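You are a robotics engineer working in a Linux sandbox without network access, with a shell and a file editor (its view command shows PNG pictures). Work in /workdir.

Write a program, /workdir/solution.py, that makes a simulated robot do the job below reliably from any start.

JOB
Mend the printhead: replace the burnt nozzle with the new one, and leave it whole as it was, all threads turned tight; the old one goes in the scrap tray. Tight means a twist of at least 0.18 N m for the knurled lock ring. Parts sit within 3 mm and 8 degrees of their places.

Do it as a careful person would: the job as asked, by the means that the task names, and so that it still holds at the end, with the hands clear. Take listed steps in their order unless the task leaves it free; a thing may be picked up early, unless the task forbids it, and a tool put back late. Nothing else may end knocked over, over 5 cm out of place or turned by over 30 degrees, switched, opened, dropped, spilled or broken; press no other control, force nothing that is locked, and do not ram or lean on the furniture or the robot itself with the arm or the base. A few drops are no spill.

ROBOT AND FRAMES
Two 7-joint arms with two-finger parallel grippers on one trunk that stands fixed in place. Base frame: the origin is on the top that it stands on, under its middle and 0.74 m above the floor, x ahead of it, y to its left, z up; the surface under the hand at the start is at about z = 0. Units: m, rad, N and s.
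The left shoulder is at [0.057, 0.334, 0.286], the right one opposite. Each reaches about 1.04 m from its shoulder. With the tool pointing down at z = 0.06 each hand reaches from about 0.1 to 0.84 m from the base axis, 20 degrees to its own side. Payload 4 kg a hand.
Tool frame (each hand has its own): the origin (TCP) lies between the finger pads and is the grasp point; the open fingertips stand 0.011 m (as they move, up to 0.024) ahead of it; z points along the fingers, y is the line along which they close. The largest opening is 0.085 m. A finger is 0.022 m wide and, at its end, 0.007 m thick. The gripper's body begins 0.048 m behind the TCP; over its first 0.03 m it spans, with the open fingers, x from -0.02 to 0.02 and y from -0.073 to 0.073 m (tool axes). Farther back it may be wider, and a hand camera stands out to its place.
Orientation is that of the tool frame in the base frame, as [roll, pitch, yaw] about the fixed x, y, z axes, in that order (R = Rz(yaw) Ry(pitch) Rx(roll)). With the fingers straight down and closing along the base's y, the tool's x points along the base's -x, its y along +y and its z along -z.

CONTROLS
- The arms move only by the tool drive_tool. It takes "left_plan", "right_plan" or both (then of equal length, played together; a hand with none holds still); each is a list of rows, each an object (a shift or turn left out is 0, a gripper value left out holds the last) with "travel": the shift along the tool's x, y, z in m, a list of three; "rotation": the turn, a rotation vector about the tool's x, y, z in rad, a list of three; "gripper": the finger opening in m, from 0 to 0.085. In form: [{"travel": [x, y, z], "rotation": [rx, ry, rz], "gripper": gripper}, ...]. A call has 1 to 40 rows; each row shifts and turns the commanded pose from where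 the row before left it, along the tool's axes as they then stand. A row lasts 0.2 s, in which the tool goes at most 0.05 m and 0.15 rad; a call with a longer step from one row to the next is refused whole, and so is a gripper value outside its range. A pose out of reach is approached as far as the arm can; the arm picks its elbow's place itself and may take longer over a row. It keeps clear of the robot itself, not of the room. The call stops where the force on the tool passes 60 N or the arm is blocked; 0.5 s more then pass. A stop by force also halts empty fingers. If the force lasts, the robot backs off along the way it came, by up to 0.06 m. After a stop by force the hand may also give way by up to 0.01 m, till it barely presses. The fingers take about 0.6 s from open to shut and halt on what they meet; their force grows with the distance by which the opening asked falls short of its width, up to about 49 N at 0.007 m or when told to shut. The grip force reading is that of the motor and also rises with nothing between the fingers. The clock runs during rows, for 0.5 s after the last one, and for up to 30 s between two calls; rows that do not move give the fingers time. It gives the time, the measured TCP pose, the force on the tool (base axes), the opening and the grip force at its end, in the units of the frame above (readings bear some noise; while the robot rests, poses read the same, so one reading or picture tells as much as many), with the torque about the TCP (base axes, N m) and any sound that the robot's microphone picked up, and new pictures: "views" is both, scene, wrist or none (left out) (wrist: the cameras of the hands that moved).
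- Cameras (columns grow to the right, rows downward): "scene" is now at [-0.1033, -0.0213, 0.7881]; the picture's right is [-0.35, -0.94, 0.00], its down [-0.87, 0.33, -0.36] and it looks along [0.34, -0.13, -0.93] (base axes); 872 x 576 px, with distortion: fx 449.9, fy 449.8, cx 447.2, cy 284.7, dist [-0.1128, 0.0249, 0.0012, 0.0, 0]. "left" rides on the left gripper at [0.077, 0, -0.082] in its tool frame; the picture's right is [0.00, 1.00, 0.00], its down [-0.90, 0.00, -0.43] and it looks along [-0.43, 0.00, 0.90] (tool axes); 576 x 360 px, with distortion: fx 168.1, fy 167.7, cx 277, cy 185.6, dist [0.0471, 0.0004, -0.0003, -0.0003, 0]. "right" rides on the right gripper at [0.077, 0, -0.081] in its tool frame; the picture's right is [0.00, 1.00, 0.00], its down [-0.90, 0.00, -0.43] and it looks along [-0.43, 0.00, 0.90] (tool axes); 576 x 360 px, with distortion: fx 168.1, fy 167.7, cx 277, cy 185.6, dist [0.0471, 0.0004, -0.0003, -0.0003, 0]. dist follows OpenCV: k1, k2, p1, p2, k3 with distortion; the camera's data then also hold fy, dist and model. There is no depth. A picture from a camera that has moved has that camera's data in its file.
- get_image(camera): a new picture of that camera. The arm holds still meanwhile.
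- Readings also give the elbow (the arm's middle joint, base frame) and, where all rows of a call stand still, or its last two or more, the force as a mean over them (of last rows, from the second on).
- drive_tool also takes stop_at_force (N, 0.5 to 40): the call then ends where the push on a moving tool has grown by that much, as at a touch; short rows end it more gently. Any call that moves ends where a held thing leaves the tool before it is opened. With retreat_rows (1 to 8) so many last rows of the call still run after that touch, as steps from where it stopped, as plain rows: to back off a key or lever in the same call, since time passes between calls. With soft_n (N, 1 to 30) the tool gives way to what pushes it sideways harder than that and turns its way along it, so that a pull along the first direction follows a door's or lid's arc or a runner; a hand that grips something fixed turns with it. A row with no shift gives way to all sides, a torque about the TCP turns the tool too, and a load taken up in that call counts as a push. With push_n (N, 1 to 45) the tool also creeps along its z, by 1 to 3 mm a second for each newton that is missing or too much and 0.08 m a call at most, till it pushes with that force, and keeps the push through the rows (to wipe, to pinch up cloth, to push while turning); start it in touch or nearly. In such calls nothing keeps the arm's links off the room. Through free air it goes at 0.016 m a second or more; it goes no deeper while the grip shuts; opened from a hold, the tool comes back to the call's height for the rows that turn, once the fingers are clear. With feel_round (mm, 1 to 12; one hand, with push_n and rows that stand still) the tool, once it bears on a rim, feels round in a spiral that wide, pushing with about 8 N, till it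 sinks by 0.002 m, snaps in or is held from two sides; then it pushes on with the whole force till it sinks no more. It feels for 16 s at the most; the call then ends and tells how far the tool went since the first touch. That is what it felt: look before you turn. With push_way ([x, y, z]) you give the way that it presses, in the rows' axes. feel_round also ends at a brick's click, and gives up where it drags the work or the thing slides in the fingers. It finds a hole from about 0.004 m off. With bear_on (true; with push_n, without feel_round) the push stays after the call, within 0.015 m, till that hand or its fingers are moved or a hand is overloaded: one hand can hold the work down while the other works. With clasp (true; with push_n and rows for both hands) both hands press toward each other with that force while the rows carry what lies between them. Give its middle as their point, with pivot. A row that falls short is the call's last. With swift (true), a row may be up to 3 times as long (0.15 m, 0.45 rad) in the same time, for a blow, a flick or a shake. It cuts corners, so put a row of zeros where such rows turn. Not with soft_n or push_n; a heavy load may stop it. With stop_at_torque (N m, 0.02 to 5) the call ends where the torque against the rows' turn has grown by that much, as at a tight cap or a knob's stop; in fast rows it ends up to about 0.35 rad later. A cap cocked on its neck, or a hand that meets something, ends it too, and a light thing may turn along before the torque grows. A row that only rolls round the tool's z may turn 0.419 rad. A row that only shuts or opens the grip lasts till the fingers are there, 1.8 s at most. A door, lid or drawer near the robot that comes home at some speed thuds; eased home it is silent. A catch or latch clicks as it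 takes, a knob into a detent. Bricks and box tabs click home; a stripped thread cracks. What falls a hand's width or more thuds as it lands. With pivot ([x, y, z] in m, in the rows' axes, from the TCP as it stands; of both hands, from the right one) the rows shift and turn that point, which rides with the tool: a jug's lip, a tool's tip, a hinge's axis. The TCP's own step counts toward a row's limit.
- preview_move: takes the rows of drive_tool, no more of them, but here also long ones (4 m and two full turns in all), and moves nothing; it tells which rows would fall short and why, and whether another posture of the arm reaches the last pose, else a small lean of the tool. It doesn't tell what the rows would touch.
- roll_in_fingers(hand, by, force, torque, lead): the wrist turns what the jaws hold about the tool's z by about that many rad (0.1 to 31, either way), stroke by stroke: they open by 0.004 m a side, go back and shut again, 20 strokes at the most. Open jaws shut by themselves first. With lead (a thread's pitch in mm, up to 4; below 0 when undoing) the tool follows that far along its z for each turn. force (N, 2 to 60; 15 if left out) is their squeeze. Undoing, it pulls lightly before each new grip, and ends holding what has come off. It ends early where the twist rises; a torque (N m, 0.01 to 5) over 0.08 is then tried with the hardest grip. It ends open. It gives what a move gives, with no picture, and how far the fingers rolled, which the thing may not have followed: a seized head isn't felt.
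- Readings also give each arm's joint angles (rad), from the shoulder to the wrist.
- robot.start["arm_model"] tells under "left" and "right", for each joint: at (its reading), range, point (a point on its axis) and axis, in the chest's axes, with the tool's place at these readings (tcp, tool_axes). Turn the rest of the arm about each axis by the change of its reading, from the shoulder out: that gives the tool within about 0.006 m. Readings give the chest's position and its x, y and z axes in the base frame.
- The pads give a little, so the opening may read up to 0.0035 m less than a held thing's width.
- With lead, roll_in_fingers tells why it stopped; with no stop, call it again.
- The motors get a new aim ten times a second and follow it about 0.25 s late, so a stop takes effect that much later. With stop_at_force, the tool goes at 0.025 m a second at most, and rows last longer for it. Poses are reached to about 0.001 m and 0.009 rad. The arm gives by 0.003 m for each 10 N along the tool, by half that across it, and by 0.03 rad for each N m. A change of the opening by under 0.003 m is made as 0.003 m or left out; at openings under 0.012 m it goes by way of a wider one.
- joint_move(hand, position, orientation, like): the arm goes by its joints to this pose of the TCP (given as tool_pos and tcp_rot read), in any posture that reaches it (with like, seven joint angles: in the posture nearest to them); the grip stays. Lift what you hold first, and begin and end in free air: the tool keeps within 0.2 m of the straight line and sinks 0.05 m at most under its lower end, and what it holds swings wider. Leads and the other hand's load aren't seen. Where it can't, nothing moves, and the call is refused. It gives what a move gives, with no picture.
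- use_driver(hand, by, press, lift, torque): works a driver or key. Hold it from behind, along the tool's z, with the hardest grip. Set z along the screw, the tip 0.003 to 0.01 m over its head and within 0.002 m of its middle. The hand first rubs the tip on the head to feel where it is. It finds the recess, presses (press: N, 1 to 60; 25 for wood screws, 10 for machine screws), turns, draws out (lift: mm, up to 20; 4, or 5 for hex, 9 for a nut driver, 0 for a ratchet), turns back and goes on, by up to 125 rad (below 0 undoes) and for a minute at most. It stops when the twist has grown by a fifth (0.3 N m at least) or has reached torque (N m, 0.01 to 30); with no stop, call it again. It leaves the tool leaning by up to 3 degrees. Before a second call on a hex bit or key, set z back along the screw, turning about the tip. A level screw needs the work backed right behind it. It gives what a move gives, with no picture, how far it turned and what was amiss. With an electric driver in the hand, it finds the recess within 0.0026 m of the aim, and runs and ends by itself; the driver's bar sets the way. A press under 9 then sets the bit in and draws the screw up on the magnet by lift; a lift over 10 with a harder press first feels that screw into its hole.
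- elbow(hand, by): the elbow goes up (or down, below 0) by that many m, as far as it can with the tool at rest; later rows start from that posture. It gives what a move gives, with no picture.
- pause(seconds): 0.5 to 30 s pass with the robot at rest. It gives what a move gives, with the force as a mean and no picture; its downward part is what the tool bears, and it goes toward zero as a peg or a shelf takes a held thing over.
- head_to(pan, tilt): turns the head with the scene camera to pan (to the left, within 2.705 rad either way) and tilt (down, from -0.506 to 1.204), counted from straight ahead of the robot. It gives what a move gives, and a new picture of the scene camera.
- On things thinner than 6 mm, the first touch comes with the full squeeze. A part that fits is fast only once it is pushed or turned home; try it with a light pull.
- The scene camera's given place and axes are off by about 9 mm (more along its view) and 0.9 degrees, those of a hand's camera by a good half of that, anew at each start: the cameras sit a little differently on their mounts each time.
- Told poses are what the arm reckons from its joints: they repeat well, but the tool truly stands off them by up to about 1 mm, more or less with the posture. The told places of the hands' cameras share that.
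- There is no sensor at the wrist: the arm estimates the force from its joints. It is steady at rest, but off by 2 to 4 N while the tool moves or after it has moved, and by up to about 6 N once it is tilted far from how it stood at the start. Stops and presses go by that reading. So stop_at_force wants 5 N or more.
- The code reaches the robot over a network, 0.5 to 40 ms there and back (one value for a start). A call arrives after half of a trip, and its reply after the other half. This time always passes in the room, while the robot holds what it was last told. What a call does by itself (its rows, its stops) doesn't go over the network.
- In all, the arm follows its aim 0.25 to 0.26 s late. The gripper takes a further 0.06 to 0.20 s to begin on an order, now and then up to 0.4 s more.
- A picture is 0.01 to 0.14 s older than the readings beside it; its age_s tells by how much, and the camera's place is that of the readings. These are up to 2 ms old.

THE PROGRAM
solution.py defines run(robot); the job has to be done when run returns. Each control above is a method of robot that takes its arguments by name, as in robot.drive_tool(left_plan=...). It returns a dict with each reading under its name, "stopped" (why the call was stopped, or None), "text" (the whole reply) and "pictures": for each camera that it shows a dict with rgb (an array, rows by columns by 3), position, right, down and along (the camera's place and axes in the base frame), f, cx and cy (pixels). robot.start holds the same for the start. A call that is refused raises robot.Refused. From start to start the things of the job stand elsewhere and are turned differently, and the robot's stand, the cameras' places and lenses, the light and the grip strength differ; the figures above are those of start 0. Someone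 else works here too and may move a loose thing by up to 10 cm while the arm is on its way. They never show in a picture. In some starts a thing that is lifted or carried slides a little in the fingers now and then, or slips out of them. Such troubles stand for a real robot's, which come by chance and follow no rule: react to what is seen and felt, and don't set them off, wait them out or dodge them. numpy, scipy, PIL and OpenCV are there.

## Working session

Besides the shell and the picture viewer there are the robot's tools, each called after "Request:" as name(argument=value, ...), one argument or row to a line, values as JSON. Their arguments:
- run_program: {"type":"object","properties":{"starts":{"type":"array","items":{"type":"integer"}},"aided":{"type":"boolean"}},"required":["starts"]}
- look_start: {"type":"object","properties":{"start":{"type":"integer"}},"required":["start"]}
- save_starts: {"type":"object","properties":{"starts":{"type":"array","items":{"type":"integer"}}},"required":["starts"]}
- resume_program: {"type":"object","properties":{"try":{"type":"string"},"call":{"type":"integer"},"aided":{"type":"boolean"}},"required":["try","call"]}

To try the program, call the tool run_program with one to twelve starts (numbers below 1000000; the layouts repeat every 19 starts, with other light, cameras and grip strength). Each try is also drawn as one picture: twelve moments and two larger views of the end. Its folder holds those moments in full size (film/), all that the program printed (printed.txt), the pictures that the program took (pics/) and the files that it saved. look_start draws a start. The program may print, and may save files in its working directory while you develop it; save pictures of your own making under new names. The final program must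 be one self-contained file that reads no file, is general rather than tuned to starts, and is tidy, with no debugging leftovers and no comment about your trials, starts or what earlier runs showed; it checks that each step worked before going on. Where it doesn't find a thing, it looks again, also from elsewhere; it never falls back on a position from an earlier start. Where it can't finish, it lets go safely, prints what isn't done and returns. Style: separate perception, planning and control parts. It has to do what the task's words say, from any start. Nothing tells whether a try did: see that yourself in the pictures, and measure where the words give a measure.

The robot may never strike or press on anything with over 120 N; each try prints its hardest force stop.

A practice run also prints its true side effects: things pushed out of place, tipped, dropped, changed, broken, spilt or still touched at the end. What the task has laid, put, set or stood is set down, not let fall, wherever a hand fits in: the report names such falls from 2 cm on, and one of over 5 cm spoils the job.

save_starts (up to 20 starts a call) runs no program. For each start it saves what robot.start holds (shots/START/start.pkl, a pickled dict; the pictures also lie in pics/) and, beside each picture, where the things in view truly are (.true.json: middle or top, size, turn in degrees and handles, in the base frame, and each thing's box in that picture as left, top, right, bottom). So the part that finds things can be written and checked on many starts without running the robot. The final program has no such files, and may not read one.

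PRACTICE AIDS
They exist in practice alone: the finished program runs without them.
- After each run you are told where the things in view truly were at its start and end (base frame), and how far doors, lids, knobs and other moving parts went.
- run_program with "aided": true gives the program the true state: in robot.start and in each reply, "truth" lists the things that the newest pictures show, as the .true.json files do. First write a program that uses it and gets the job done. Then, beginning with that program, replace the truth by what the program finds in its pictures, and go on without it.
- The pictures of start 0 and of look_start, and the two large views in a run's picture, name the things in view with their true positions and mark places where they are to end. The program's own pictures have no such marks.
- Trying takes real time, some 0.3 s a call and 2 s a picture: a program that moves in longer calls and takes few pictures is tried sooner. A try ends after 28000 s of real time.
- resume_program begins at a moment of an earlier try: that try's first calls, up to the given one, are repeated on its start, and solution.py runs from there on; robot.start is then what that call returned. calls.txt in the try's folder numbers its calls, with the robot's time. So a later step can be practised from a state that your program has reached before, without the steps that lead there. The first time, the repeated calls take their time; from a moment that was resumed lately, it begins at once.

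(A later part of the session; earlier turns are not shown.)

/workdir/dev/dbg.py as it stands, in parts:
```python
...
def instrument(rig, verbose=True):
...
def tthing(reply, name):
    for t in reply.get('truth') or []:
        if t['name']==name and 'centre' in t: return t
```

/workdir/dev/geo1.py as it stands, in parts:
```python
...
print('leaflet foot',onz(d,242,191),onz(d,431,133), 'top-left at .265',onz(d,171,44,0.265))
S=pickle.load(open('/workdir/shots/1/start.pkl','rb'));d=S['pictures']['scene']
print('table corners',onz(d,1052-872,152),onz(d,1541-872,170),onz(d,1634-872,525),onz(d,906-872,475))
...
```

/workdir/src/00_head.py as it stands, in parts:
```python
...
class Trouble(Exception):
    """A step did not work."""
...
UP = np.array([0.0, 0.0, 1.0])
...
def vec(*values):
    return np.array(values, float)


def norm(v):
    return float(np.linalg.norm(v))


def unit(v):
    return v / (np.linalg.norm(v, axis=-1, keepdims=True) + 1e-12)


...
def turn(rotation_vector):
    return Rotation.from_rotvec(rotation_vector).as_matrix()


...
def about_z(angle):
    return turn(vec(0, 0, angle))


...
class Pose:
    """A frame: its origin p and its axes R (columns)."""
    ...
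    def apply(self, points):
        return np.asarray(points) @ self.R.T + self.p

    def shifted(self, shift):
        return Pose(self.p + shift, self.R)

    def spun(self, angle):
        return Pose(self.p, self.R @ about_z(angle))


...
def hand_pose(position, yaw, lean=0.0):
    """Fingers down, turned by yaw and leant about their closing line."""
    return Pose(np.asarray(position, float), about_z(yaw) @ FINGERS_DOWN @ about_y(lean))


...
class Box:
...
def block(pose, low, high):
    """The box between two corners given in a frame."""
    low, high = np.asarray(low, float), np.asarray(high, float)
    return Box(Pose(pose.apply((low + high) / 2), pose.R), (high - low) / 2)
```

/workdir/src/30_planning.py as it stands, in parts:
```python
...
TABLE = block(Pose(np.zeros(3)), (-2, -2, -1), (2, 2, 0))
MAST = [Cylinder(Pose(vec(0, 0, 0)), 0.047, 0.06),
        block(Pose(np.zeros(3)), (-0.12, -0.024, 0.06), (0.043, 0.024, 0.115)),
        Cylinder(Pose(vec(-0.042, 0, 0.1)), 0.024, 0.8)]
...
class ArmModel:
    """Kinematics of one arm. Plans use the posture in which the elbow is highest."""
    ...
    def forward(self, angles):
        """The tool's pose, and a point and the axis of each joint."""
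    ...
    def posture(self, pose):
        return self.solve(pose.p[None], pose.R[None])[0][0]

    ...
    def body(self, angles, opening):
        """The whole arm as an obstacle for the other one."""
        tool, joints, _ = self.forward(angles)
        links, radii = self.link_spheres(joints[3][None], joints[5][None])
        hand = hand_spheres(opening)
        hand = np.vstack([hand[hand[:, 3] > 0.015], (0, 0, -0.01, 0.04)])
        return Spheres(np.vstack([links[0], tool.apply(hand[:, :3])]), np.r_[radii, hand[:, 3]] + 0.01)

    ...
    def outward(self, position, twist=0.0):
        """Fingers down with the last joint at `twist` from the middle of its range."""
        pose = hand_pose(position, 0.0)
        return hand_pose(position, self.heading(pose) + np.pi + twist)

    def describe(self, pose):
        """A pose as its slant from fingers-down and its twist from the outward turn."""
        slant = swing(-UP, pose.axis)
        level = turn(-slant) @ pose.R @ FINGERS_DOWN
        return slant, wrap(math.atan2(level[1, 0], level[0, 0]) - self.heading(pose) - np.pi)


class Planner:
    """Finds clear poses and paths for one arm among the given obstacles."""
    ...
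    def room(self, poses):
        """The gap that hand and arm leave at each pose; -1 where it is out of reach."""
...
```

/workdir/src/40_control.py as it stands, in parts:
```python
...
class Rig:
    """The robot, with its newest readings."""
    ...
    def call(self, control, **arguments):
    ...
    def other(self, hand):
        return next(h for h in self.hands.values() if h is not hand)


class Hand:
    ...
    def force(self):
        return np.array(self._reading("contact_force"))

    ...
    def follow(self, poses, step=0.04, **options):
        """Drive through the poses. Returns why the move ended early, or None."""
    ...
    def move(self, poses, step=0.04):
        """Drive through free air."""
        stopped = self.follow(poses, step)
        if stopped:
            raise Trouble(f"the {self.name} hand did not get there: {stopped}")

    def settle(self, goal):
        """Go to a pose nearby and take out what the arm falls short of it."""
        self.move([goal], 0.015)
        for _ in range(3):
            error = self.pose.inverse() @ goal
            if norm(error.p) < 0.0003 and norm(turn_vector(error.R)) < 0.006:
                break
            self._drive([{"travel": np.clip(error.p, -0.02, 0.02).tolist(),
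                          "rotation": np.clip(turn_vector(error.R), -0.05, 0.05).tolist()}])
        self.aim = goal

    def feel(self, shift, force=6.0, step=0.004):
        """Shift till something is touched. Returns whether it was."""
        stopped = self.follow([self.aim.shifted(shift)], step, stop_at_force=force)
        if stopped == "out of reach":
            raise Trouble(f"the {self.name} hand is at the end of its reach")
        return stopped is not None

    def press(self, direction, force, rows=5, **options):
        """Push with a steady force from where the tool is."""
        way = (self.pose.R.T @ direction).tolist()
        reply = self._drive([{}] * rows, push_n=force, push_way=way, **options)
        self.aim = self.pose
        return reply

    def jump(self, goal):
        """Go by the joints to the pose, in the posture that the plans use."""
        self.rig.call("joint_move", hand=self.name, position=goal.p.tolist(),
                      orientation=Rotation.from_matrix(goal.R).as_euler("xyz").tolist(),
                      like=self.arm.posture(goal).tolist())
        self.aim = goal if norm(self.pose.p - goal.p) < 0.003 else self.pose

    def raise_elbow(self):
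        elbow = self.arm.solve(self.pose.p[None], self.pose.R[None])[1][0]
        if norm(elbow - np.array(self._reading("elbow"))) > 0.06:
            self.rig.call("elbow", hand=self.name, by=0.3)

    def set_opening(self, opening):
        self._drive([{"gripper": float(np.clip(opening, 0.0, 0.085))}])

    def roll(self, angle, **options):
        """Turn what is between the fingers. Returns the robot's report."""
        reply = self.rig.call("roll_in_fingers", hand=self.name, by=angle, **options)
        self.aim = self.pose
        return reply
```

```bash
cd /workdir; cat > dev/aided1.py <<'E'
def run(robot):
    rig=Rig(robot); instrument(rig); L,Rt=rig.hands['left'],rig.hands['right']
    known={}
    def upd(r):
        for t in r.get('truth') or []:
            if 'centre' in t: known[t['name']]=t
    upd(robot.start)
    npic=[0]
    def look(cam,tag,names=()):
        r=rig.call('get_image',camera=cam); upd(r)
        d=dict(r['pictures'][cam]); d['reading']={k:v for k,v in rig.readings.items() if k not in('pictures','truth')}; d['truth']=r['truth']; d['cam']=cam
        _pk.dump(d,open(f'{npic[0]:02d}_{tag}.pkl','wb')); npic[0]+=1
        for n in names:
            t=tthing(r,n)
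            rel=None if t is None or cam=='scene' else np.round((np.array(t['centre'])-rig.hands[cam].pose.p)*1000,1)
            print('LOOK',tag,n,None if t is None else (t['centre'],t['yaw'],t['tilt']),'rel',rel)
    def tp(n):
        t=known[n]; return Pose(vec(*t['centre'][:2],0),about_z(math.radians(t['yaw'])))
    def park(h):
        s=1 if h is L else -1
        return h.arm.outward(h.arm.shoulder+vec(0.32,s*0.08,0.02))
    for h in (L,Rt): h.jump(park(h))
    look('scene','s')
    P=tp('fan duct')
    def obstacles(h,skip=()):
        lf=tp('printhead leaflet')
        o=[TABLE,*MAST,block(P,(-.065,-.045,0),(.065,.045,.008)),block(P,(-.045,-.027,0),(.045,.027,.066)),
           block(Pose(lf.apply(vec(0,-0.094,0)),lf.R@turn(vec(-0.47,0,0))),(-.21,0,0),(.21,.06,.3)),rig.other(h).arm.body(rig.other(h).angles,0.085)]
        for n,t in known.items():
            if n in skip or n=='printhead leaflet': continue
            o.append(Box(Pose(vec(*t['centre']),about_z(math.radians(t['yaw']))),np.array(t['size'])/2))
        return o
    def travel(h,goal,skip=(),load=None):
        path=Planner(h.arm,obstacles(h,skip),h.opening,load).path(h.aim,goal)
        if path is None: raise Trouble('no path')
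        h.move(path); h.raise_elbow()
    M=Rt if P.p[1]>0 else L
    at=lambda p,z,h=None,tw=0.0:(h or M).arm.outward(vec(p[0],p[1],z),tw)
    D,RG,B,N='fan duct','knurled lock ring','burnt nozzle','new nozzle'
    def spot(h,skip):
        best=None
        for x in np.arange(0.12,0.4,0.02):
            for y in np.arange(-0.3,0.3,0.02):
                pose=at((x,y),0.025,h)
                r=Planner(h.arm,[o for o in obstacles(h,skip) if o is not TABLE],0.07).room([pose])[0]
                c=min(r,0.04)*10-norm(pose.p[:2]-P.p[:2])
                if r>0 and (best is None or c>best[0]): best=(c,pose)
        return best[1].p
    # duct
    travel(M,at(P.p,0.15)); M.set_opening(0.065); M.settle(at(P.p,0.105)); M.set_opening(0.035); look(M.name,'duct_grip',[D])
    M.follow([M.aim.shifted(UP*0.016)],0.002); M.move([at(P.p,0.17)]); look(M.name,'duct_up',[D])
    sd=spot(M,[D]); travel(M,at(sd,0.055),[D],np.array([[0,0,0.018,0.03]])); look(M.name,'duct_low',[D])
    M.feel(-UP*0.03); M.set_opening(0.065); M.move([at(sd,0.1)]); look(M.name,'duct_down',[D])
    # ring
    travel(M,at(P.p,0.15)); M.set_opening(0.045); M.settle(at(P.p,0.111)); look(M.name,'ring_pre',[RG])
    for i in range(4):
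        r=M.roll(-25,force=30,lead=-1.0)
        print(M.angles,rig.readings[M.name+'_elbow'])
        if 'come off' in r['text']: break
    look(M.name,'ring_off',[RG])
    M.move([M.aim.shifted(UP*0.04)],0.01); look(M.name,'ring_up',[RG])
    sr=spot(M,[RG]); travel(M,at(sr,0.04),[RG],np.array([[0,0,0.015,0.016]])); look(M.name,'ring_low',[RG]); print(M.angles)
    M.feel(-UP*0.03); M.set_opening(0.045); M.move([at(sr,0.1)]); look(M.name,'ring_down',[RG])
    # burnt
    H=L
    if H is not M: travel(M,park(M))
    travel(H,at(P.p,0.16,H)); H.set_opening(0.03); H.settle(at(P.p,0.1225,H)); H.set_opening(0.004); look(H.name,'burnt_grip',[B])
    H.move([H.aim.shifted(UP*0.035)],0.01); look(H.name,'burnt_up',[B])
    T=tp('scrap tray').p
    travel(H,at(T,0.085,H),[B],np.array([[0,0,0.035,0.014]])); look(H.name,'burnt_low',[B,'scrap tray'])
    H.feel(-UP*0.04); H.set_opening(0.03); H.move([at(T,0.1,H)]); look(H.name,'burnt_down',[B])
    travel(H,park(H)); look('scene','s',[N])
    # new
    def choose():
        n=np.array(known[N]['centre']); best=None
        for h in (L,Rt):
            pl=Planner(h.arm,obstacles(h,[N]),0.035)
            for tw in np.linspace(-2.4,2.4,17):
                g=at(n,n[2]+0.026,h,tw); r=pl.room([g,g.shifted(UP*0.04)]).min()
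                c=min(r,0.015)*100-abs(tw)*0.1
                if r>0 and (best is None or c>best[0]): best=(c,h,g)
        return best[1:]
    H,g=choose()
    travel(H,g.shifted(UP*0.04)); look(H.name,'new_hover',[N])
    H.set_opening(0.035); n=np.array(known[N]['centre']); g=Pose(n+UP*0.0255,g.R)
    H.settle(g.shifted(UP*0.03)); H.settle(g); look(H.name,'new_pre',[N]); H.set_opening(0.004); look(H.name,'new_grip',[N])
    H.move([g.shifted(UP*0.03)],0.01); look(H.name,'new_up',[N])
    travel(H,at(P.p,0.15,H),[N],np.array([[0,0,0.035,0.014]])); H.settle(at(P.p,0.146,H)); look(H.name,'new_over',[N])
    H.feel(-UP*0.028); look(H.name,'new_in',[N]); H.set_opening(0.03); H.move([at(P.p,0.15,H)]); look(H.name,'new_done',[N])
    if H is not M: travel(H,park(H))
    # ring on
    travel(M,at(sr,0.07)); look(M.name,'ring_hover',[RG]); M.set_opening(0.045); sr=known[RG]['centre']
    M.settle(at(sr,0.0255)); M.set_opening(0.02); M.move([at(sr,0.05)]); look(M.name,'ring_up2',[RG])
    travel(M,at(P.p,0.155),[RG],np.array([[0,0,0.017,0.016]])); M.settle(at(P.p,0.15)); look(M.name,'ring_over',[RG])
    M.feel(-UP*0.045); look(M.name,'ring_on',[RG,N])
    for i in range(4):
        r=M.roll(25,force=15,lead=1.0,torque=0.3); look(M.name,'ring_tight',[RG,N])
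        if r['stopped'] or 'tight' in r['text']: break
    M.move([M.aim.shifted(UP*0.04)],0.01)
    # duct on
    travel(M,at(sd,0.09)); look(M.name,'duct_hover',[D]); M.set_opening(0.065); sd=known[D]['centre']
    M.settle(at(sd,0.039)); M.set_opening(0.035); M.move([at(sd,0.07)]); look(M.name,'duct_up2',[D])
    travel(M,at(P.p,0.17),[D],np.array([[0,0,0.018,0.03]])); M.settle(at(P.p,0.163)); look(M.name,'duct_over',[D])
    M.feel(-UP*0.065); look(M.name,'duct_on',[D])
    for i in range(7):
        M.follow([M.aim.shifted(-UP*0.002)])
        if M.force[2]>40: break
    look(M.name,'duct_pressed',[D])
    M.set_opening(0.065); M.move([at(P.p,0.16)]); look(M.name,'duct_done',[D,RG,N])
E
cat src/00_head.py src/30_planning.py src/40_control.py dev/dbg.py dev/aided1.py > solution.py; python3 -c "
import solution as S,pickle,numpy as np
d=pickle.load(open('shots/0/start.pkl','rb'))
for h in S.HANDS:
    a=S.ArmModel(d['arm_model'][h],d['chest position']); print(a.signs,a.shoulder,a.upper,a.fore,a.wrist)
    for pose in [a.outward(S.vec(.3,0,.1),0.5),S.hand_pose((.35,.1,.05),2.0,0.6)]:
        q=a.posture(pose); t=a.forward(q)[0]; print(q.round(2),(t.p-pose.p).round(3),np.abs(t.R-pose.R).max().round(3),a.describe(pose))
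"
```

```text
[-1.  1.  1.  1.  1.  1.  1.] [0.06   0.3299 0.2861] 0.42073270966419996 0.31438411282281686 0.30949996439757266
[ 0.94  0.52  0.    1.93  0.    0.69 -0.5 ] [-0.001 -0.001  0.   ] 0.0 (array([ 0., -0.,  0.]), 0.5)
[ 0.32  0.66  0.    2.58  0.74 -0.67  0.11] [-0.001 -0.001  0.   ] 0.0 (array([-0.54557846, -0.2496881 ,  0.        ]), -0.8257816707085155)
[ 1.  1. -1.  1. -1.  1. -1.] [ 0.06   -0.3301  0.2861] 0.420796589660707 0.3142859922356739 0.3095008050999959
[ 0.94  0.52 -0.    1.93  0.    0.69  0.5 ] [-0.001  0.001  0.   ] 0.0 (array([ 0., -0.,  0.]), 0.5)
[ 1.22  1.08 -0.    1.11  0.41  1.42 -2.52] [-0.001  0.    -0.   ] 0.0 (array([-0.54557846, -0.2496881 ,  0.        ]), -2.3589906172207)
```

Request:
run_program(
  starts=[1],
  aided=true,
)

```text
start 1: the program crashed; ended at 157 s after 34 calls; force stops 0; side effects: head ring is still touched; picture: runs/008_start1/film.png
truly, at the start (base frame, m): new nozzle middle [0.18, 0.06, 0.023], turned 156.0 degrees; fan duct middle [0.34, 0.115, 0.087], turned -90.0 degrees; burnt nozzle middle [0.34, 0.115, 0.097], turned -90.0 degrees; scrap tray top [0.34, -0.125, 0.004], turned -90.0 degrees; nozzle holder middle [0.32, 0.305, 0.014], turned -90.0 degrees; scrap tray middle [0.34, -0.125, 0.013], turned -90.0 degrees; printhead leaflet middle [0.653, 0.112, 0.133], turned -88.0 degrees
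truly, at the end (base frame, m): new nozzle middle [0.18, 0.06, 0.023], turned 156.0 degrees; knurled lock ring middle [0.319, 0.132, 0.122], turned -36.0 degrees; fan duct middle [0.199, 0.12, 0.021], turned -75.0 degrees; burnt nozzle middle [0.34, 0.115, 0.097], turned -90.0 degrees; scrap tray top [0.34, -0.125, 0.004], turned -90.0 degrees; nozzle holder middle [0.32, 0.305, 0.014], turned -90.0 degrees; scrap tray middle [0.34, -0.125, 0.013], turned -90.0 degrees; printhead leaflet middle [0.653, 0.112, 0.133], turned -88.0 degrees
1 q7 -0.105 
  #24 44.8 drive r n3  p 0.3400 0.1148 0.1115 r [-3.14, -0.002, 1.014] F [0.2, 0.0, 0.4] w 0.0453 g 0.0 q7 -0.115 
  #25 45.6 drive r n1  p 0.3397 0.1145 0.1112 r [3.138, 0.005, 1.004] F [1.2, -0.2, 1.4] w 0.0453 g 0.0 q7 -0.126 
  #26 46.3 drive r n1  p 0.3397 0.1155 0.1111 r [-3.14, -0.002, 1.014] F [1.1, 1.3, 0.6] w 0.0453 g 0.1 q7 -0.115 
  #27 47.0 drive r n1  p 0.3397 0.1154 0.1112 r [-3.14, -0.002, 1.004] F [1.2, 1.3, 0.9] w 0.0453 g 0.0 q7 -0.124 
LOOK ring_pre knurled lock ring ([0.34, 0.115, 0.094], -90.0, 0) rel [  0.3  -0.4 -17.2]
  #29 117.9 roll_ r n0 {'by': -25, 'force': 30, 'lead': -1.0} p 0.3408 0.1150 0.1135 r [-3.123, -0.012, -1.778] F [-0.8, 1.3, -0.1] w 0.0447 g 0.0 q7 2.859 ['fingers rolled: -12.933', 'strokes: 6']
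[ 0.506  0.951 -1.011  1.466  0.852  1.208  2.859] [0.361, -0.1731, 0.535]
  #30 152.9 roll_ r n0 {'by': -25, 'force': 30, 'lead': -1.0} p 0.3410 0.1156 0.1188 r [-3.128, -0.012, -1.777] F [1.9, 1.2, -1.0] w 0.0297 g 48.3 q7 2.871 ['fingers rolled: -6.283', 'strokes: 3', 'stopped: it has come off its thread and is still held']
[ 0.506  0.944 -1.011  1.456  0.838  1.218  2.871] [0.3601, -0.174, 0.537]
LOOK ring_off knurled lock ring ([0.34, 0.115, 0.102], -66.0, 1) rel [ -1.   -0.6 -16.8]
  #32 154.3 drive r n4  p 0.3409 0.1157 0.1599 r [-3.128, -0.012, -1.779] F [-1.2, -0.2, -0.3] w 0.0297 g 48.1 q7 2.909 
LOOK ring_up knurled lock ring ([0.34, 0.115, 0.143], -66.0, 1) rel [ -0.9  -0.7 -16.9]
  #34 156.7 drive r n28  p 0.3193 0.1320 0.1390 r [-3.135, -0.015, -1.26] F [1.1, 0.6, 0.4] w 0.0297 g 47.6 q7 3.054 ['right hand out of reach, approached as far as the arm can: row 6 (row 6: joint 6, 7 at its end (1 is at the shoulder); short by 0.007 m and 0.105 rad)']
Traceback (most recent call last):
  File "solution.py", line 580, in run
    sr=spot(M,[RG]); travel(M,at(sr,0.04),[RG],np.array([[0,0,0.015,0.016]])); look(M.name,'ring_low',[RG]); print(M.angles)
                     ~~~~~~^^^^^^^^^^^^^^^^^^^^^^^^^^^^^^^^^^^^^^^^^^^^^^^^^^
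  File "solution.py", line 554, in travel
    h.move(path); h.raise_elbow()
    ~~~~~~^^^^^^
  File "solution.py", line 450, in move
    raise Trouble(f"the {self.name} hand did not get there: {stopped}")
<run_path>.Trouble: the right hand did not get there: out of reach
```

```bash
cd /workdir; head -24 runs/008_start1/printed.txt | cut -c1-230
```

```text
  #1 8.0 joint l n0  p 0.3802 0.4101 0.3060 r [3.14, 0.002, 0.242] F [1.6, -1.5, 1.1] w 0.0852 g 0.0 q7 0.007 
  #2 15.7 joint r n0  p 0.3804 -0.4101 0.3062 r [3.14, 0.002, -0.249] F [0.3, 0.2, -0.1] w 0.0852 g 0.0 q7 0.01 
  #4 22.0 drive r n28  p 0.3402 0.1151 0.1486 r [3.14, 0.005, 1.007] F [-0.9, 0.2, 0.7] w 0.0852 g 0.1 q7 -0.201 
  #5 23.2 elbow r n0 {'by': 0.3} p 0.3398 0.1148 0.1492 r [3.14, 0.003, 1.005] F [0.3, 1.2, -0.4] w 0.0852 g 0.0 q7 -0.105 ['right hand out of reach, approached as far as the arm can: row 1']
  #6 24.1 drive r n1  p 0.3398 0.1148 0.1492 r [3.14, 0.003, 1.005] F [0.2, 1.4, -0.4] w 0.0651 g 0.0 q7 -0.105 
  #7 25.3 drive r n3  p 0.3405 0.1151 0.1035 r [3.14, 0.003, 1.007] F [-0.1, 2.0, 1.6] w 0.0651 g 0.1 q7 -0.115 
  #8 26.0 drive r n1  p 0.3394 0.1147 0.1055 r [-3.138, -0.004, 1.014] F [-0.5, 1.3, 1.3] w 0.0651 g 0.1 q7 -0.106 
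  #9 26.8 drive r n1  p 0.3406 0.1154 0.1045 r [3.14, 0.004, 1.005] F [-0.4, 1.2, 1.0] w 0.0651 g 0.1 q7 -0.115 
  #10 27.5 drive r n1  p 0.3400 0.1151 0.1059 r [-3.138, -0.004, 1.014] F [-0.4, 2.0, 0.4] w 0.0651 g 0.1 q7 -0.106 
  #11 28.6 drive r n1  p 0.3407 0.1143 0.1059 r [3.141, -0.003, 1.012] F [0.8, 1.2, 1.6] w 0.0453 g 42.6 q7 -0.108 
LOOK duct_grip fan duct ([0.34, 0.115, 0.087], -90.0, 0) rel [ -0.7   0.7 -18.9]
  #13 30.8 drive r n8  p 0.3397 0.1146 0.1218 r [-3.14, -0.005, 1.012] F [0.4, 0.4, -1.2] w 0.0453 g 43.0 q7 -0.105 ['heard: pop']
  #14 31.8 drive r n2  p 0.3391 0.1141 0.1710 r [-3.14, -0.003, 1.012] F [1.8, 0.4, 0.7] w 0.0453 g 42.7 q7 -0.094 
LOOK duct_up fan duct ([0.338, 0.115, 0.152], -90.0, 0) rel [ -1.1   0.9 -19. ]
  #16 35.5 drive r n14  p 0.2002 0.1196 0.0544 r [-3.142, -0.004, 1.269] F [-0.5, 0.2, -0.5] w 0.0453 g 42.8 q7 -0.204 
LOOK duct_low fan duct ([0.199, 0.12, 0.036], -75.0, 0) rel [ -1.2   0.4 -18.4]
  #18 37.3 drive r n8 {'stop_at_force': 6.0} p 0.2003 0.1199 0.0398 r [-3.142, -0.004, 1.269] F [0.0, 0.3, 1.7] w 0.0453 g 42.9 q7 -0.211 ["stopped in row 6 (right hand): the force on the tool changed by as much as was asked; the 
  #19 38.4 drive r n1  p 0.2003 0.1198 0.0397 r [-3.142, -0.004, 1.269] F [0.0, 0.3, 1.1] w 0.0651 g 0.0 q7 -0.211 
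  #20 39.4 drive r n2  p 0.1991 0.1195 0.1008 r [-3.142, -0.006, 1.269] F [-0.4, 1.5, -0.3] w 0.0651 g 0.1 q7 -0.183 
LOOK duct_down fan duct ([0.199, 0.12, 0.021], -75.0, 0) rel [ -0.1   0.5 -79.8]
  #22 42.8 drive r n14  p 0.3390 0.1150 0.1502 r [3.14, 0.005, 1.012] F [-0.4, 0.1, 1.1] w 0.0651 g 0.0 q7 -0.11 
  #23 43.7 drive r n1  p 0.3394 0.1152 0.1504 r [-3.14, -0.002, 1.014] F [0.7, 1.2, 0.2] w 0.0453 g 0.1 q7 -0.105 
  #24 44.8 drive r n3  p 0.3400 0.1148 0.1115 r [-3.14, -0.002, 1.014] F [0.2, 0.0, 0.4] w 0.0453 g 0.0 q7 -0.115 
  #25 45.6 drive r n1  p 0.3397 0.1145 0.1112 r [3.138, 0.005, 1.004] F [1.2, -0.2, 1.4] w 0.0453 g 0.0 q7 -0.126 
```

```bash
cd /workdir; python3 - <<'E'
import re
s=open('src/40_control.py').read()
a=s.index('    def settle(self, goal):'); b=s.index('    def feel(')
s=s[:a]+'''    def settle(self, goal):
        """Go to a pose nearby, taking out on the way what the arm falls short of its aim."""
        if norm(goal.p - self.aim.p) > 0.008:
            self.move([goal.shifted(0.004 * unit(self.aim.p - goal.p))], 0.015)
        self.aim = Pose(self.pose.p, self.aim.R)
        self.move([goal], 0.004)

'''+s[b:]
open('src/40_control.py','w').write(s)
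s=open('dev/aided1.py').read()
s=s.replace('''    for i in range(4):
        r=M.roll(-25,force=30,lead=-1.0)
''','''    for i in range(8):
        M.move([M.aim.spun(M.arm.describe(M.aim)[1]*0.999)]); M.move([at(P.p,M.pose.p[2],M,-2.0)]); M.raise_elbow()
        r=M.roll(-4.0,force=30,lead=-1.0)
''')
s=s.replace('''    for i in range(4):
        r=M.roll(25,force=15,lead=1.0,torque=0.3); look(M.name,'ring_tight',[RG,N])
''','''    for i in range(8):
        if i: M.move([M.aim.spun(M.arm.describe(M.aim)[1]*0.999)]); M.move([at(P.p,M.pose.p[2],M,2.0)]); M.raise_elbow()
        r=M.roll(4.0,force=15,lead=1.0,torque=0.3); look(M.name,'ring_tight',[RG,N])
''')
s=s.replace("travel(M,at(P.p,0.155),[RG],np.array([[0,0,0.017,0.016]])); M.settle(at(P.p,0.15))","travel(M,at(P.p,0.165,M,2.0),[RG],np.array([[0,0,0.017,0.016]])); M.settle(at(P.p,0.15,M,2.0))")
open('dev/aided1.py','w').write(s)
E
cat src/00_head.py src/30_planning.py src/40_control.py dev/dbg.py dev/aided1.py > solution.py
```

```text
(no output)
```

Request:
run_program(
  starts=[1],
  aided=true,
)

```text
start 1: the program ran to its end; ended at 407 s after 163 calls; force stops 0; side effects: none; picture: runs/009_start1/film.png
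truly, at the start (base frame, m): new nozzle middle [0.18, 0.06, 0.023], turned 156.0 degrees; fan duct middle [0.34, 0.115, 0.087], turned -90.0 degrees; burnt nozzle middle [0.34, 0.115, 0.097], turned -90.0 degrees; scrap tray top [0.34, -0.125, 0.004], turned -90.0 degrees; nozzle holder middle [0.32, 0.305, 0.014], turned -90.0 degrees; scrap tray middle [0.34, -0.125, 0.013], turned -90.0 degrees; printhead leaflet middle [0.653, 0.112, 0.133], turned -88.0 degrees
truly, at the end (base frame, m): new nozzle middle [0.34, 0.115, 0.097], turned 17.0 degrees; knurled lock ring middle [0.34, 0.115, 0.097], turned 118.0 degrees; fan duct middle [0.34, 0.115, 0.088], turned -89.0 degrees; burnt nozzle middle [0.339, -0.125, 0.027], turned -113.0 degrees; scrap tray top [0.34, -0.125, 0.004], turned -90.0 degrees; nozzle holder middle [0.32, 0.305, 0.014], turned -90.0 degrees; scrap tray middle [0.34, -0.125, 0.013], turned -90.0 degrees; printhead leaflet middle [0.653, 0.112, 0.133], turned -88.0 degrees
208 0.0398 r [3.14, 0.005, 1.274] F [0.4, 0.6, 0.3] w 0.0657 g 0.1 q7 -0.15 
  #145 390.1 drive r n1  p 0.1989 0.1207 0.0397 r [3.14, 0.005, 1.274] F [0.4, 0.4, 0.2] w 0.0453 g 41.5 q7 -0.15 
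  #146 390.8 drive r n1  p 0.1987 0.1213 0.0710 r [3.14, 0.003, 1.274] F [-0.1, 1.8, -2.1] w 0.0453 g 41.8 q7 -0.141 
LOOK duct_up2 fan duct ([0.198, 0.122, 0.053], -74.0, 0) rel [ -0.7   0.7 -18. ]
  #148 394.0 drive r n13  p 0.3400 0.1155 0.1709 r [3.14, 0.002, 1.014] F [-1.8, -0.2, -1.5] w 0.0453 g 41.2 q7 -0.049 
  #149 395.0 drive r n2  p 0.3400 0.1150 0.1628 r [3.138, 0.003, 1.014] F [-1.7, 2.2, 0.8] w 0.0453 g 41.3 q7 -0.051 
LOOK duct_over fan duct ([0.339, 0.116, 0.144], -89.0, 0) rel [ -1.    1.  -18.8]
  #151 398.9 drive r n17 {'stop_at_force': 6.0} p 0.3406 0.1145 0.1068 r [3.138, 0.003, 1.014] F [1.8, 0.6, 0.0] w 0.0453 g 41.3 q7 -0.058 ["stopped in row 17 (right hand): the force on the tool changed by as much as was asked; the commanded pose now lies on the row's line, as far along as the tool got"]
LOOK duct_on fan duct ([0.34, 0.115, 0.088], -89.0, 0) rel [ -0.6   0.5 -18.8]
  #153 399.7 drive r n1  p 0.3405 0.1146 0.1067 r [3.136, 0.002, 1.014] F [2.8, 0.4, 2.6] w 0.0453 g 42.0 q7 -0.061 
  #154 400.4 drive r n1  p 0.3406 0.1148 0.1066 r [3.136, 0.002, 1.014] F [2.4, -0.5, 6.4] w 0.0453 g 41.2 q7 -0.061 
  #155 401.1 drive r n1  p 0.3407 0.1149 0.1066 r [3.135, 0.002, 1.014] F [2.0, -1.4, 9.8] w 0.0453 g 41.7 q7 -0.063 
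  #156 401.9 drive r n1  p 0.3409 0.1150 0.1065 r [3.135, 0.002, 1.014] F [1.4, -2.6, 13.4] w 0.0453 g 41.4 q7 -0.061 
  #157 402.6 drive r n1  p 0.3410 0.1150 0.1065 r [3.135, 0.002, 1.014] F [0.6, -3.8, 16.9] w 0.0453 g 41.8 q7 -0.063 
  #158 403.4 drive r n1  p 0.3410 0.1150 0.1065 r [3.135, 0.002, 1.012] F [-0.3, -4.9, 20.4] w 0.0453 g 41.2 q7 -0.063 
  #159 404.1 drive r n1  p 0.3410 0.1150 0.1064 r [3.136, 0.002, 1.012] F [-1.0, -6.1, 24.0] w 0.0453 g 41.6 q7 -0.063 
LOOK duct_pressed fan duct ([0.34, 0.115, 0.088], -89.0, 0) rel [ -1.    0.  -18.4]
  #161 406.3 drive r n1  p 0.3409 0.1148 0.1066 r [3.138, 0.002, 1.014] F [1.6, 1.3, -1.7] w 0.0651 g 0.1 q7 -0.059 
  #162 407.2 drive r n2  p 0.3388 0.1148 0.1605 r [-3.14, -0.005, 1.005] F [-2.6, 1.0, -2.5] w 0.0651 g 0.0 q7 -0.059 
LOOK duct_done fan duct ([0.34, 0.115, 0.088], -89.0, 0) rel [  1.2   0.2 -72.5]
LOOK duct_done knurled lock ring ([0.34, 0.115, 0.097], 118.0, 0) rel [  1.2   0.2 -63.5]
LOOK duct_done new nozzle ([0.34, 0.115, 0.097], 17.0, 0) rel [  1.2   0.2 -63.5]
```

```bash
cd /workdir; grep -E "roll_|LOOK (ring|new|burnt)|stop_at" runs/009_start1/printed.txt | cut -c1-250 | sed -E "s/stopped in row.*//; s/'force': //; s/knurled lock //"
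```

```text
  #16 36.1 drive r n8 {'stop_at_force': 6.0} p 0.1999 0.1200 0.0401 r [-3.138, 0.004, 1.269] F [-0.2, 0.2, 0.0] w 0.0453 g 42.8 q7 -0.202 ["
LOOK ring_pre ring ([0.34, 0.115, 0.094], -90.0, 0) rel [ -0.3  -0.7 -17.4]
  #26 69.3 roll_ r n0 {'by': -4.0, 30, 'lead': -1.0} p 0.3411 0.1146 0.1117 r [3.138, 0.003, 2.993] F [-0.8, 0.7, 1.0] w 0.0447 g 0.0 q7 1.536 ['fingers rolled: -3.997', 'strokes: 3']
  #29 89.2 roll_ r n0 {'by': -4.0, 30, 'lead': -1.0} p 0.3422 0.1147 0.1126 r [-3.14, 0.0, 3.009] F [-0.6, 2.3, 1.1] w 0.0441 g 0.0 q7 1.552 ['fingers rolled: -3.997', 'strokes: 2']
  #32 109.0 roll_ r n0 {'by': -4.0, 30, 'lead': -1.0} p 0.3418 0.1147 0.1133 r [-3.138, -0.002, 3.01] F [-0.5, 0.5, -0.3] w 0.0447 g 0.0 q7 1.553 ['fingers rolled: -3.997', 'strokes: 2']
  #35 128.8 roll_ r n0 {'by': -4.0, 30, 'lead': -1.0} p 0.3417 0.1146 0.1140 r [-3.136, 0.0, 3.014] F [-1.1, 0.7, 0.7] w 0.0447 g 0.0 q7 1.552 ['fingers rolled: -3.997', 'strokes: 2']
  #38 146.6 roll_ r n0 {'by': -4.0, 30, 'lead': -1.0} p 0.3418 0.1144 0.1201 r [3.14, 0.0, 3.009] F [0.4, 0.4, 1.1] w 0.0291 g 48.5 q7 1.55 ['fingers rolled: -3.997', 'strokes: 2', 'stopped: it has come off its thread and is still held']
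LOOK ring_off ring ([0.34, 0.115, 0.103], -24.0, 0) rel [ -1.8   0.6 -17.1]
LOOK ring_up ring ([0.34, 0.115, 0.144], -24.0, 0) rel [ -1.8   0.6 -17.1]
LOOK ring_low ring ([0.219, 0.221, 0.022], -122.0, 0) rel [ -0.6   0.5 -17.8]
  #44 156.5 drive r n8 {'stop_at_force': 6.0} p 0.2200 0.2210 0.0241 r [-3.14, 0.002, 1.29] F [0.2, 0.7, 1.4] w 0.0291 g 47.6 q7 -0.194 ["
LOOK ring_down ring ([0.219, 0.221, 0.007], -122.0, 0) rel [ -0.2   2.3 -93.4]
LOOK burnt_grip burnt nozzle ([0.34, 0.115, 0.097], -92.0, 1) rel [ -0.5  -0.4 -25.6]
LOOK burnt_up burnt nozzle ([0.341, 0.115, 0.132], -92.0, 1) rel [ -0.1   0.  -26.6]
LOOK burnt_low burnt nozzle ([0.34, -0.125, 0.059], -113.0, 1) rel [ -0.4  -0.3 -26.1]
LOOK burnt_low scrap tray ([0.34, -0.125, 0.013], -90.0, 0) rel [ -0.4  -0.3 -72.1]
  #60 183.0 drive l n10 {'stop_at_force': 6.0} p 0.3398 -0.1245 0.0523 r [3.136, -0.004, -1.023] F [1.5, -0.4, 3.0] w 0.012 g 34.8 q7 -0.204 ["
LOOK burnt_down burnt nozzle ([0.339, -0.125, 0.027], -113.0, 0) rel [ -1.   -0.3 -73.9]
LOOK new_hover new nozzle ([0.18, 0.06, 0.023], 156.0, 0) rel [  0.5   0.9 -67.3]
LOOK new_pre new nozzle ([0.18, 0.06, 0.023], 156.0, 0) rel [  0.3  -0.2 -25.8]
LOOK new_grip new nozzle ([0.18, 0.06, 0.023], 156.0, 0) rel [  0.3  -0.3 -25.7]
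LOOK new_up new nozzle ([0.18, 0.059, 0.053], 156.0, 0) rel [ -0.1  -0.8 -26.5]
LOOK new_over new nozzle ([0.34, 0.115, 0.12], -176.0, 1) rel [  0.8   0.1 -26.5]
  #81 208.9 drive l n7 {'stop_at_force': 6.0} p 0.3397 0.1153 0.1224 r [-3.138, 0.002, -0.658] F [0.4, -1.2, 4.2] w 0.0123 g 32.4 q7 -0.176 ["
LOOK new_in new nozzle ([0.34, 0.115, 0.097], -177.0, 0) rel [  0.3  -0.3 -25.4]
LOOK new_done new nozzle ([0.34, 0.115, 0.097], -177.0, 0) rel [  0.3   0.1 -53.4]
LOOK ring_hover ring ([0.219, 0.221, 0.007], -122.0, 0) rel [ -0.9   2.6 -61.3]
LOOK ring_up2 ring ([0.218, 0.221, 0.03], -122.0, 0) rel [ -1.1   0.1 -20.6]
LOOK ring_over ring ([0.338, 0.115, 0.13], -23.0, 0) rel [ -1.5  -0.3 -20.2]
  #100 238.4 drive r n12 {'stop_at_force': 6.0} p 0.3408 0.1154 0.1289 r [-3.14, 0.002, 3.005] F [0.6, 0.5, 1.9] w 0.0288 g 39.0 q7 1.799 ["
LOOK ring_on ring ([0.34, 0.115, 0.108], -23.0, 0) rel [ -0.8  -0.4 -20.9]
LOOK ring_on new nozzle ([0.34, 0.115, 0.097], -177.0, 0) rel [ -0.8  -0.4 -31.9]
  #102 248.4 roll_ r n0 {'by': 4.0, 15, 'lead': 1.0, 'torque': 0.3} p 0.3401 0.1154 0.1296 r [-3.137, -0.007, -0.991] F [0.8, 1.0, 0.2] w 0.0444 g 0.1 q7 -1.752 ['fingers rolled: 3.997', 'strokes: 2']
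LOOK ring_tight ring ([0.34, 0.115, 0.097], 117.0, 0) rel [ -0.1  -0.4 -32.6]
LOOK ring_tight new nozzle ([0.34, 0.115, 0.097], 179.0, 0) rel [ -0.1  -0.4 -32.6]
  #107 267.2 roll_ r n0 {'by': 4.0, 15, 'lead': 1.0, 'torque': 0.3} p 0.3410 0.1138 0.1292 r [-3.14, 0.002, -0.992] F [-1.1, 1.3, 0.4] w 0.0189 g 0.0 q7 -1.74 ['fingers rolled: 3.997', 'strokes: 2']
LOOK ring_tight ring ([0.34, 0.115, 0.097], 117.0, 0) rel [ -1.    1.2 -32.2]
LOOK ring_tight new nozzle ([0.34, 0.115, 0.097], -49.0, 0) rel [ -1.    1.2 -32.2]
  #112 285.7 roll_ r n0 {'by': 4.0, 15, 'lead': 1.0, 'torque': 0.3} p 0.3418 0.1140 0.1293 r [-3.141, 0.003, -0.991] F [1.2, 2.3, -1.3] w 0.0189 g 0.0 q7 -1.74 ['fingers rolled: 3.997', 'strokes: 2']
LOOK ring_tight ring ([0.34, 0.115, 0.097], 117.0, 0) rel [ -1.8   1.  -32.3]
LOOK ring_tight new nozzle ([0.34, 0.115, 0.097], 82.0, 0) rel [ -1.8   1.  -32.3]
  #117 304.7 roll_ r n0 {'by': 4.0, 15, 'lead': 1.0, 'torque': 0.3} p 0.3427 0.1138 0.1285 r [3.135, -0.002, -0.995] F [0.3, 2.4, -1.1] w 0.0189 g 0.0 q7 -1.744 ['fingers rolled: 3.997', 'strokes: 2']
LOOK ring_tight ring ([0.34, 0.115, 0.097], 118.0, 0) rel [ -2.7   1.2 -31.5]
LOOK ring_tight new nozzle ([0.34, 0.115, 0.097], -147.0, 0) rel [ -2.7   1.2 -31.5]
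  #122 323.4 roll_ r n0 {'by': 4.0, 15, 'lead': 1.0, 'torque': 0.3} p 0.3421 0.1138 0.1285 r [-3.138, 0.002, -0.993] F [-0.9, 2.3, 0.2] w 0.0183 g 0.2 q7 -1.74 ['fingers rolled: 3.997', 'strokes: 2']
LOOK ring_tight ring ([0.34, 0.115, 0.097], 119.0, 0) rel [ -2.1   1.2 -31.5]
LOOK ring_tight new nozzle ([0.34, 0.115, 0.097], -17.0, 0) rel [ -2.1   1.2 -31.5]
  #127 342.1 roll_ r n0 {'by': 4.0, 15, 'lead': 1.0, 'torque': 0.3} p 0.3419 0.1139 0.1285 r [-3.142, 0.002, -0.986] F [-0.5, 0.6, -0.6] w 0.0189 g 0.0 q7 -1.731 ['fingers rolled: 3.997', 'strokes: 2']
LOOK ring_tight ring ([0.34, 0.115, 0.097], 118.0, 0) rel [ -1.9   1.1 -31.5]
LOOK ring_tight new nozzle ([0.34, 0.115, 0.097], 114.0, 0) rel [ -1.9   1.1 -31.5]
  #132 360.9 roll_ r n0 {'by': 4.0, 15, 'lead': 1.0, 'torque': 0.3} p 0.3408 0.1148 0.1286 r [-3.142, -0.002, -0.993] F [-0.3, 1.4, 0.5] w 0.0189 g 0.1 q7 -1.749 ['fingers rolled: 3.997', 'strokes: 2']
LOOK ring_tight ring ([0.34, 0.115, 0.097], 119.0, 0) rel [ -0.8   0.2 -31.6]
LOOK ring_tight new nozzle ([0.34, 0.115, 0.097], -115.0, 0) rel [ -0.8   0.2 -31.6]
  #137 379.7 roll_ r n0 {'by': 4.0, 15, 'lead': 1.0, 'torque': 0.3} p 0.3423 0.1135 0.1283 r [-3.142, 0.002, -0.991] F [-0.5, 1.2, 0.1] w 0.0183 g 0.1 q7 -1.731 ['fingers rolled: 3.997', 'strokes: 2']
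LOOK ring_tight ring ([0.34, 0.115, 0.097], 118.0, 0) rel [ -2.3   1.5 -31.3]
LOOK ring_tight new nozzle ([0.34, 0.115, 0.097], 17.0, 0) rel [ -2.3   1.5 -31.3]
  #151 398.9 drive r n17 {'stop_at_force': 6.0} p 0.3406 0.1145 0.1068 r [3.138, 0.003, 1.014] F [1.8, 0.6, 0.0] w 0.0453 g 41.3 q7 -0.058 ["
```

```bash
cd /workdir; grep -E "#(2[3-9]|9[7-9]|10[0-6]) " runs/009_start1/printed.txt | cut -c1-150; cat > dev/e6.py <<'E'
def run(robot):
    rig=Rig(robot) if 'arm_model' in robot.start else None
    if rig is None:
        robot.start['arm_model']=_pk.loads(ARM); rig=Rig(robot)
    instrument(rig); M=rig.hands['right']; P=vec(.34,.115,0)
    def look(tag,names):
        r=rig.call('get_image',camera='right')
        for n in names:
            t=tthing(r,n); print('LOOK',tag,n,None if t is None else (t['centre'],t['yaw'],t['tilt']))
    at=lambda p,z,tw=0.0:M.arm.outward(vec(p[0],p[1],z),tw)
    RG,N,D='knurled lock ring','new nozzle','fan duct'
    M.feel(-UP*0.045,force=12); look('on',[RG])
    M.set_opening(0.04); M.settle(at(P,0.112,2.0)); look('open',[RG])
    def back():
        z=M.pose.p[2]; M.move([at(P,z,0)]); M.move([at(P,z,2.0)]); M.settle(at(P,z,2.0))
    for i in range(8):
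        if i: back()
        r=M.roll(4.0,force=15,lead=1.0,torque=0.25); look('tight',[RG,N])
        if r['stopped']: break
    for tq in (0.25,0.4,0.6,0.9,1.3):
        back(); r=M.roll(2.0,force=15,lead=1.0,torque=tq); look('tight',[RG,N])
    M.move([M.aim.shifted(UP*0.05)],0.01); M.move([at(P,0.16)]); sd=(0.199,0.121)
    M.move([at(sd,0.16)]); M.set_opening(0.065); M.settle(at(sd,0.039)); M.set_opening(0.03); M.move([at(sd,0.17)]); M.move([at(P,0.17)]); M.settle(at(P,0.16))
    M.feel(-UP*0.065,force=12); look('duct',[D])
    M.press(-UP,45); look('duct',[D])
    M.move([M.aim.shifted(UP*0.003)]);  look('duct',[D])
E
python3 - <<'E'
import pickle
d=pickle.load(open('/workdir/shots/1/start.pkl','rb'))
open('/workdir/dev/arm.py','w').write('ARM='+repr(pickle.dumps(d['arm_model']))+'\n')
E
cat src/00_head.py src/30_planning.py src/40_control.py dev/dbg.py dev/arm.py dev/e6.py > solution.py
```

```text
  #23 44.6 drive r n2  p 0.3403 0.1157 0.1114 r [3.14, -0.003, 1.009] F [0.8, -0.8, 1.1] w 0.0453 g 0.1 q7 -0.12 
  #25 48.1 drive r n15  p 0.3411 0.1148 0.1113 r [-3.138, 0.0, -0.996] F [0.0, 2.5, 0.6] w 0.0453 g 0.1 q7 -1.787 
  #26 69.3 roll_ r n0 {'by': -4.0, 'force': 30, 'lead': -1.0} p 0.3411 0.1146 0.1117 r [3.138, 0.003, 2.993] F [-0.8, 0.7, 1.0] w 0.0447 g 0.0 q7 1.53
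  #27 72.8 drive r n15  p 0.3408 0.1147 0.1118 r [-3.14, -0.005, 1.012] F [0.4, 0.4, 0.4] w 0.0447 g 0.0 q7 -0.12 
  #28 76.4 drive r n15  p 0.3392 0.1150 0.1117 r [3.141, 0.003, -0.988] F [-0.6, 2.0, 0.8] w 0.0447 g 0.0 q7 -1.784 
  #29 89.2 roll_ r n0 {'by': -4.0, 'force': 30, 'lead': -1.0} p 0.3422 0.1147 0.1126 r [-3.14, 0.0, 3.009] F [-0.6, 2.3, 1.1] w 0.0441 g 0.0 q7 1.552 
  #97 235.3 drive r n1  p 0.3395 0.1150 0.1553 r [-3.14, 0.002, 3.004] F [-0.6, 1.2, 0.9] w 0.0288 g 38.7 q7 1.812 
  #98 236.3 drive r n2  p 0.3395 0.1153 0.1502 r [-3.14, 0.002, 3.005] F [-0.3, 1.4, 1.0] w 0.0288 g 38.9 q7 1.808 
  #100 238.4 drive r n12 {'stop_at_force': 6.0} p 0.3408 0.1154 0.1289 r [-3.14, 0.002, 3.005] F [0.6, 0.5, 1.9] w 0.0288 g 39.0 q7 1.799 ["stopped in
  #102 248.4 roll_ r n0 {'by': 4.0, 'force': 15, 'lead': 1.0, 'torque': 0.3} p 0.3401 0.1154 0.1296 r [-3.137, -0.007, -0.991] F [0.8, 1.0, 0.2] w 0.0
  #104 252.0 drive r n15  p 0.3401 0.1155 0.1293 r [3.135, -0.005, 1.014] F [-0.2, 1.6, -1.4] w 0.0444 g 0.0 q7 -0.07 
  #105 255.6 drive r n15  p 0.3404 0.1156 0.1297 r [3.137, -0.002, 3.007] F [0.8, 0.2, 0.1] w 0.0444 g 0.2 q7 1.627 
  #106 256.9 elbow r n0 {'by': 0.3} p 0.3401 0.1156 0.1297 r [3.137, -0.002, 3.006] F [0.9, 0.9, -0.5] w 0.0444 g 0.1 q7 1.805 ['right hand out of rea
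```

Request:
resume_program(
  try="009_start1",
  call=98,
  aided=true,
)

```text
start 1: the program ran to its end; ended at 438 s after 70 calls; force stops 0; side effects: head duct is still touched; picture: runs/010_start1/film.png
truly, at the start (base frame, m): new nozzle middle [0.18, 0.06, 0.023], turned 156.0 degrees; fan duct middle [0.34, 0.115, 0.087], turned -90.0 degrees; burnt nozzle middle [0.34, 0.115, 0.097], turned -90.0 degrees; scrap tray top [0.34, -0.125, 0.004], turned -90.0 degrees; nozzle holder middle [0.32, 0.305, 0.014], turned -90.0 degrees; scrap tray middle [0.34, -0.125, 0.013], turned -90.0 degrees; printhead leaflet middle [0.653, 0.112, 0.133], turned -88.0 degrees
truly, at the end (base frame, m): new nozzle middle [0.34, 0.115, 0.097], turned -178.0 degrees; knurled lock ring middle [0.34, 0.115, 0.094], turned -24.0 degrees; fan duct middle [0.34, 0.115, 0.087], turned -89.0 degrees; burnt nozzle middle [0.339, -0.125, 0.027], turned -113.0 degrees; scrap tray top [0.34, -0.125, 0.004], turned -90.0 degrees; nozzle holder middle [0.32, 0.305, 0.014], turned -90.0 degrees; scrap tray middle [0.34, -0.125, 0.013], turned -90.0 degrees; printhead leaflet middle [0.653, 0.112, 0.133], turned -88.0 degrees
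39 
  #51 409.1 drive r n1  p 0.3398 0.1147 0.1077 r [3.138, 0.005, 3.009] F [-0.3, -0.3, -1.1] w 0.0432 g 0.1 q7 1.536 
  #52 418.2 roll_ r n0 {'by': 2.0, 'force': 15, 'lead': 1.0, 'torque': 1.3} p 0.3413 0.1154 0.1074 r [3.138, 0.001, 1.011] F [0.1, 2.4, 1.4] w 0.0432 g 0.1 q7 -0.129 ['fingers rolled: 2.007', 'strokes: 2']
LOOK tight knurled lock ring ([0.34, 0.115, 0.094], -24.0, 0)
LOOK tight new nozzle ([0.34, 0.115, 0.097], -178.0, 0)
  #54 419.8 drive r n5  p 0.3408 0.1150 0.1581 r [3.138, 0.001, 1.011] F [0.5, 2.2, -2.3] w 0.0432 g 0.2 q7 -0.117 
  #55 420.6 drive r n1  p 0.3398 0.1151 0.1605 r [3.138, 0.001, 1.013] F [0.0, 1.9, -3.6] w 0.0432 g 0.0 q7 -0.117 
  #56 421.9 drive r n4  p 0.1984 0.1209 0.1600 r [3.136, -0.003, 1.274] F [2.6, -0.6, -1.1] w 0.0432 g 0.1 q7 -0.173 
  #57 423.1 drive r n1  p 0.1992 0.1209 0.1601 r [3.136, -0.003, 1.274] F [2.8, -0.5, -0.8] w 0.0651 g 0.0 q7 -0.169 
  #58 425.3 drive r n8  p 0.1987 0.1210 0.0433 r [3.136, -0.002, 1.274] F [-1.3, 2.2, 0.8] w 0.0651 g 0.0 q7 -0.232 
  #59 426.3 drive r n2  p 0.1989 0.1210 0.0391 r [3.136, -0.003, 1.274] F [-0.6, 0.7, 0.2] w 0.0651 g 0.0 q7 -0.234 
  #60 427.4 drive r n1  p 0.1989 0.1208 0.0389 r [3.136, -0.002, 1.274] F [-0.4, 0.4, 0.2] w 0.0453 g 48.3 q7 -0.234 
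  #61 428.8 drive r n4  p 0.1985 0.1205 0.1711 r [3.138, -0.002, 1.274] F [0.3, 2.0, -2.1] w 0.0453 g 47.6 q7 -0.168 
  #62 430.1 drive r n4  p 0.3402 0.1146 0.1702 r [3.138, -0.002, 1.012] F [-2.0, 0.3, -0.2] w 0.0453 g 48.0 q7 -0.117 
  #63 430.8 drive r n1  p 0.3402 0.1147 0.1647 r [3.137, -0.002, 1.012] F [-0.5, 0.2, 1.6] w 0.0453 g 47.8 q7 -0.119 
  #64 431.8 drive r n2  p 0.3400 0.1153 0.1596 r [3.137, -0.003, 1.012] F [0.3, -1.0, 0.3] w 0.0453 g 47.4 q7 -0.122 
  #65 435.9 drive r n17 {'stop_at_force': 12} p 0.3405 0.1150 0.1062 r [3.138, -0.003, 1.012] F [-0.4, 1.4, 0.7] w 0.0453 g 48.0 q7 -0.136 ["stopped in row 17 (right hand): the force on the tool changed by as much as was asked; the commanded pose now lies on the row's line, as far along as the tool got"]
LOOK duct fan duct ([0.34, 0.115, 0.088], -89.0, 0)
  #67 437.5 drive r n5 {'push_n': 45, 'push_way': [-0.003, -0.004, 1.0]} p 0.3422 0.1167 0.0966 r [3.14, -0.009, 1.007] F [-2.0, -8.2, 27.8] w 0.0453 g 47.9 q7 -0.14 ['heard: snap']
LOOK duct fan duct ([0.34, 0.115, 0.087], -89.0, 0)
  #69 438.2 drive r n1  p 0.3422 0.1167 0.0966 r [3.14, -0.009, 1.007] F [-1.1, -7.5, 23.1] w 0.0453 g 48.0 q7 -0.14 
LOOK duct fan duct ([0.34, 0.115, 0.087], -89.0, 0)
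```

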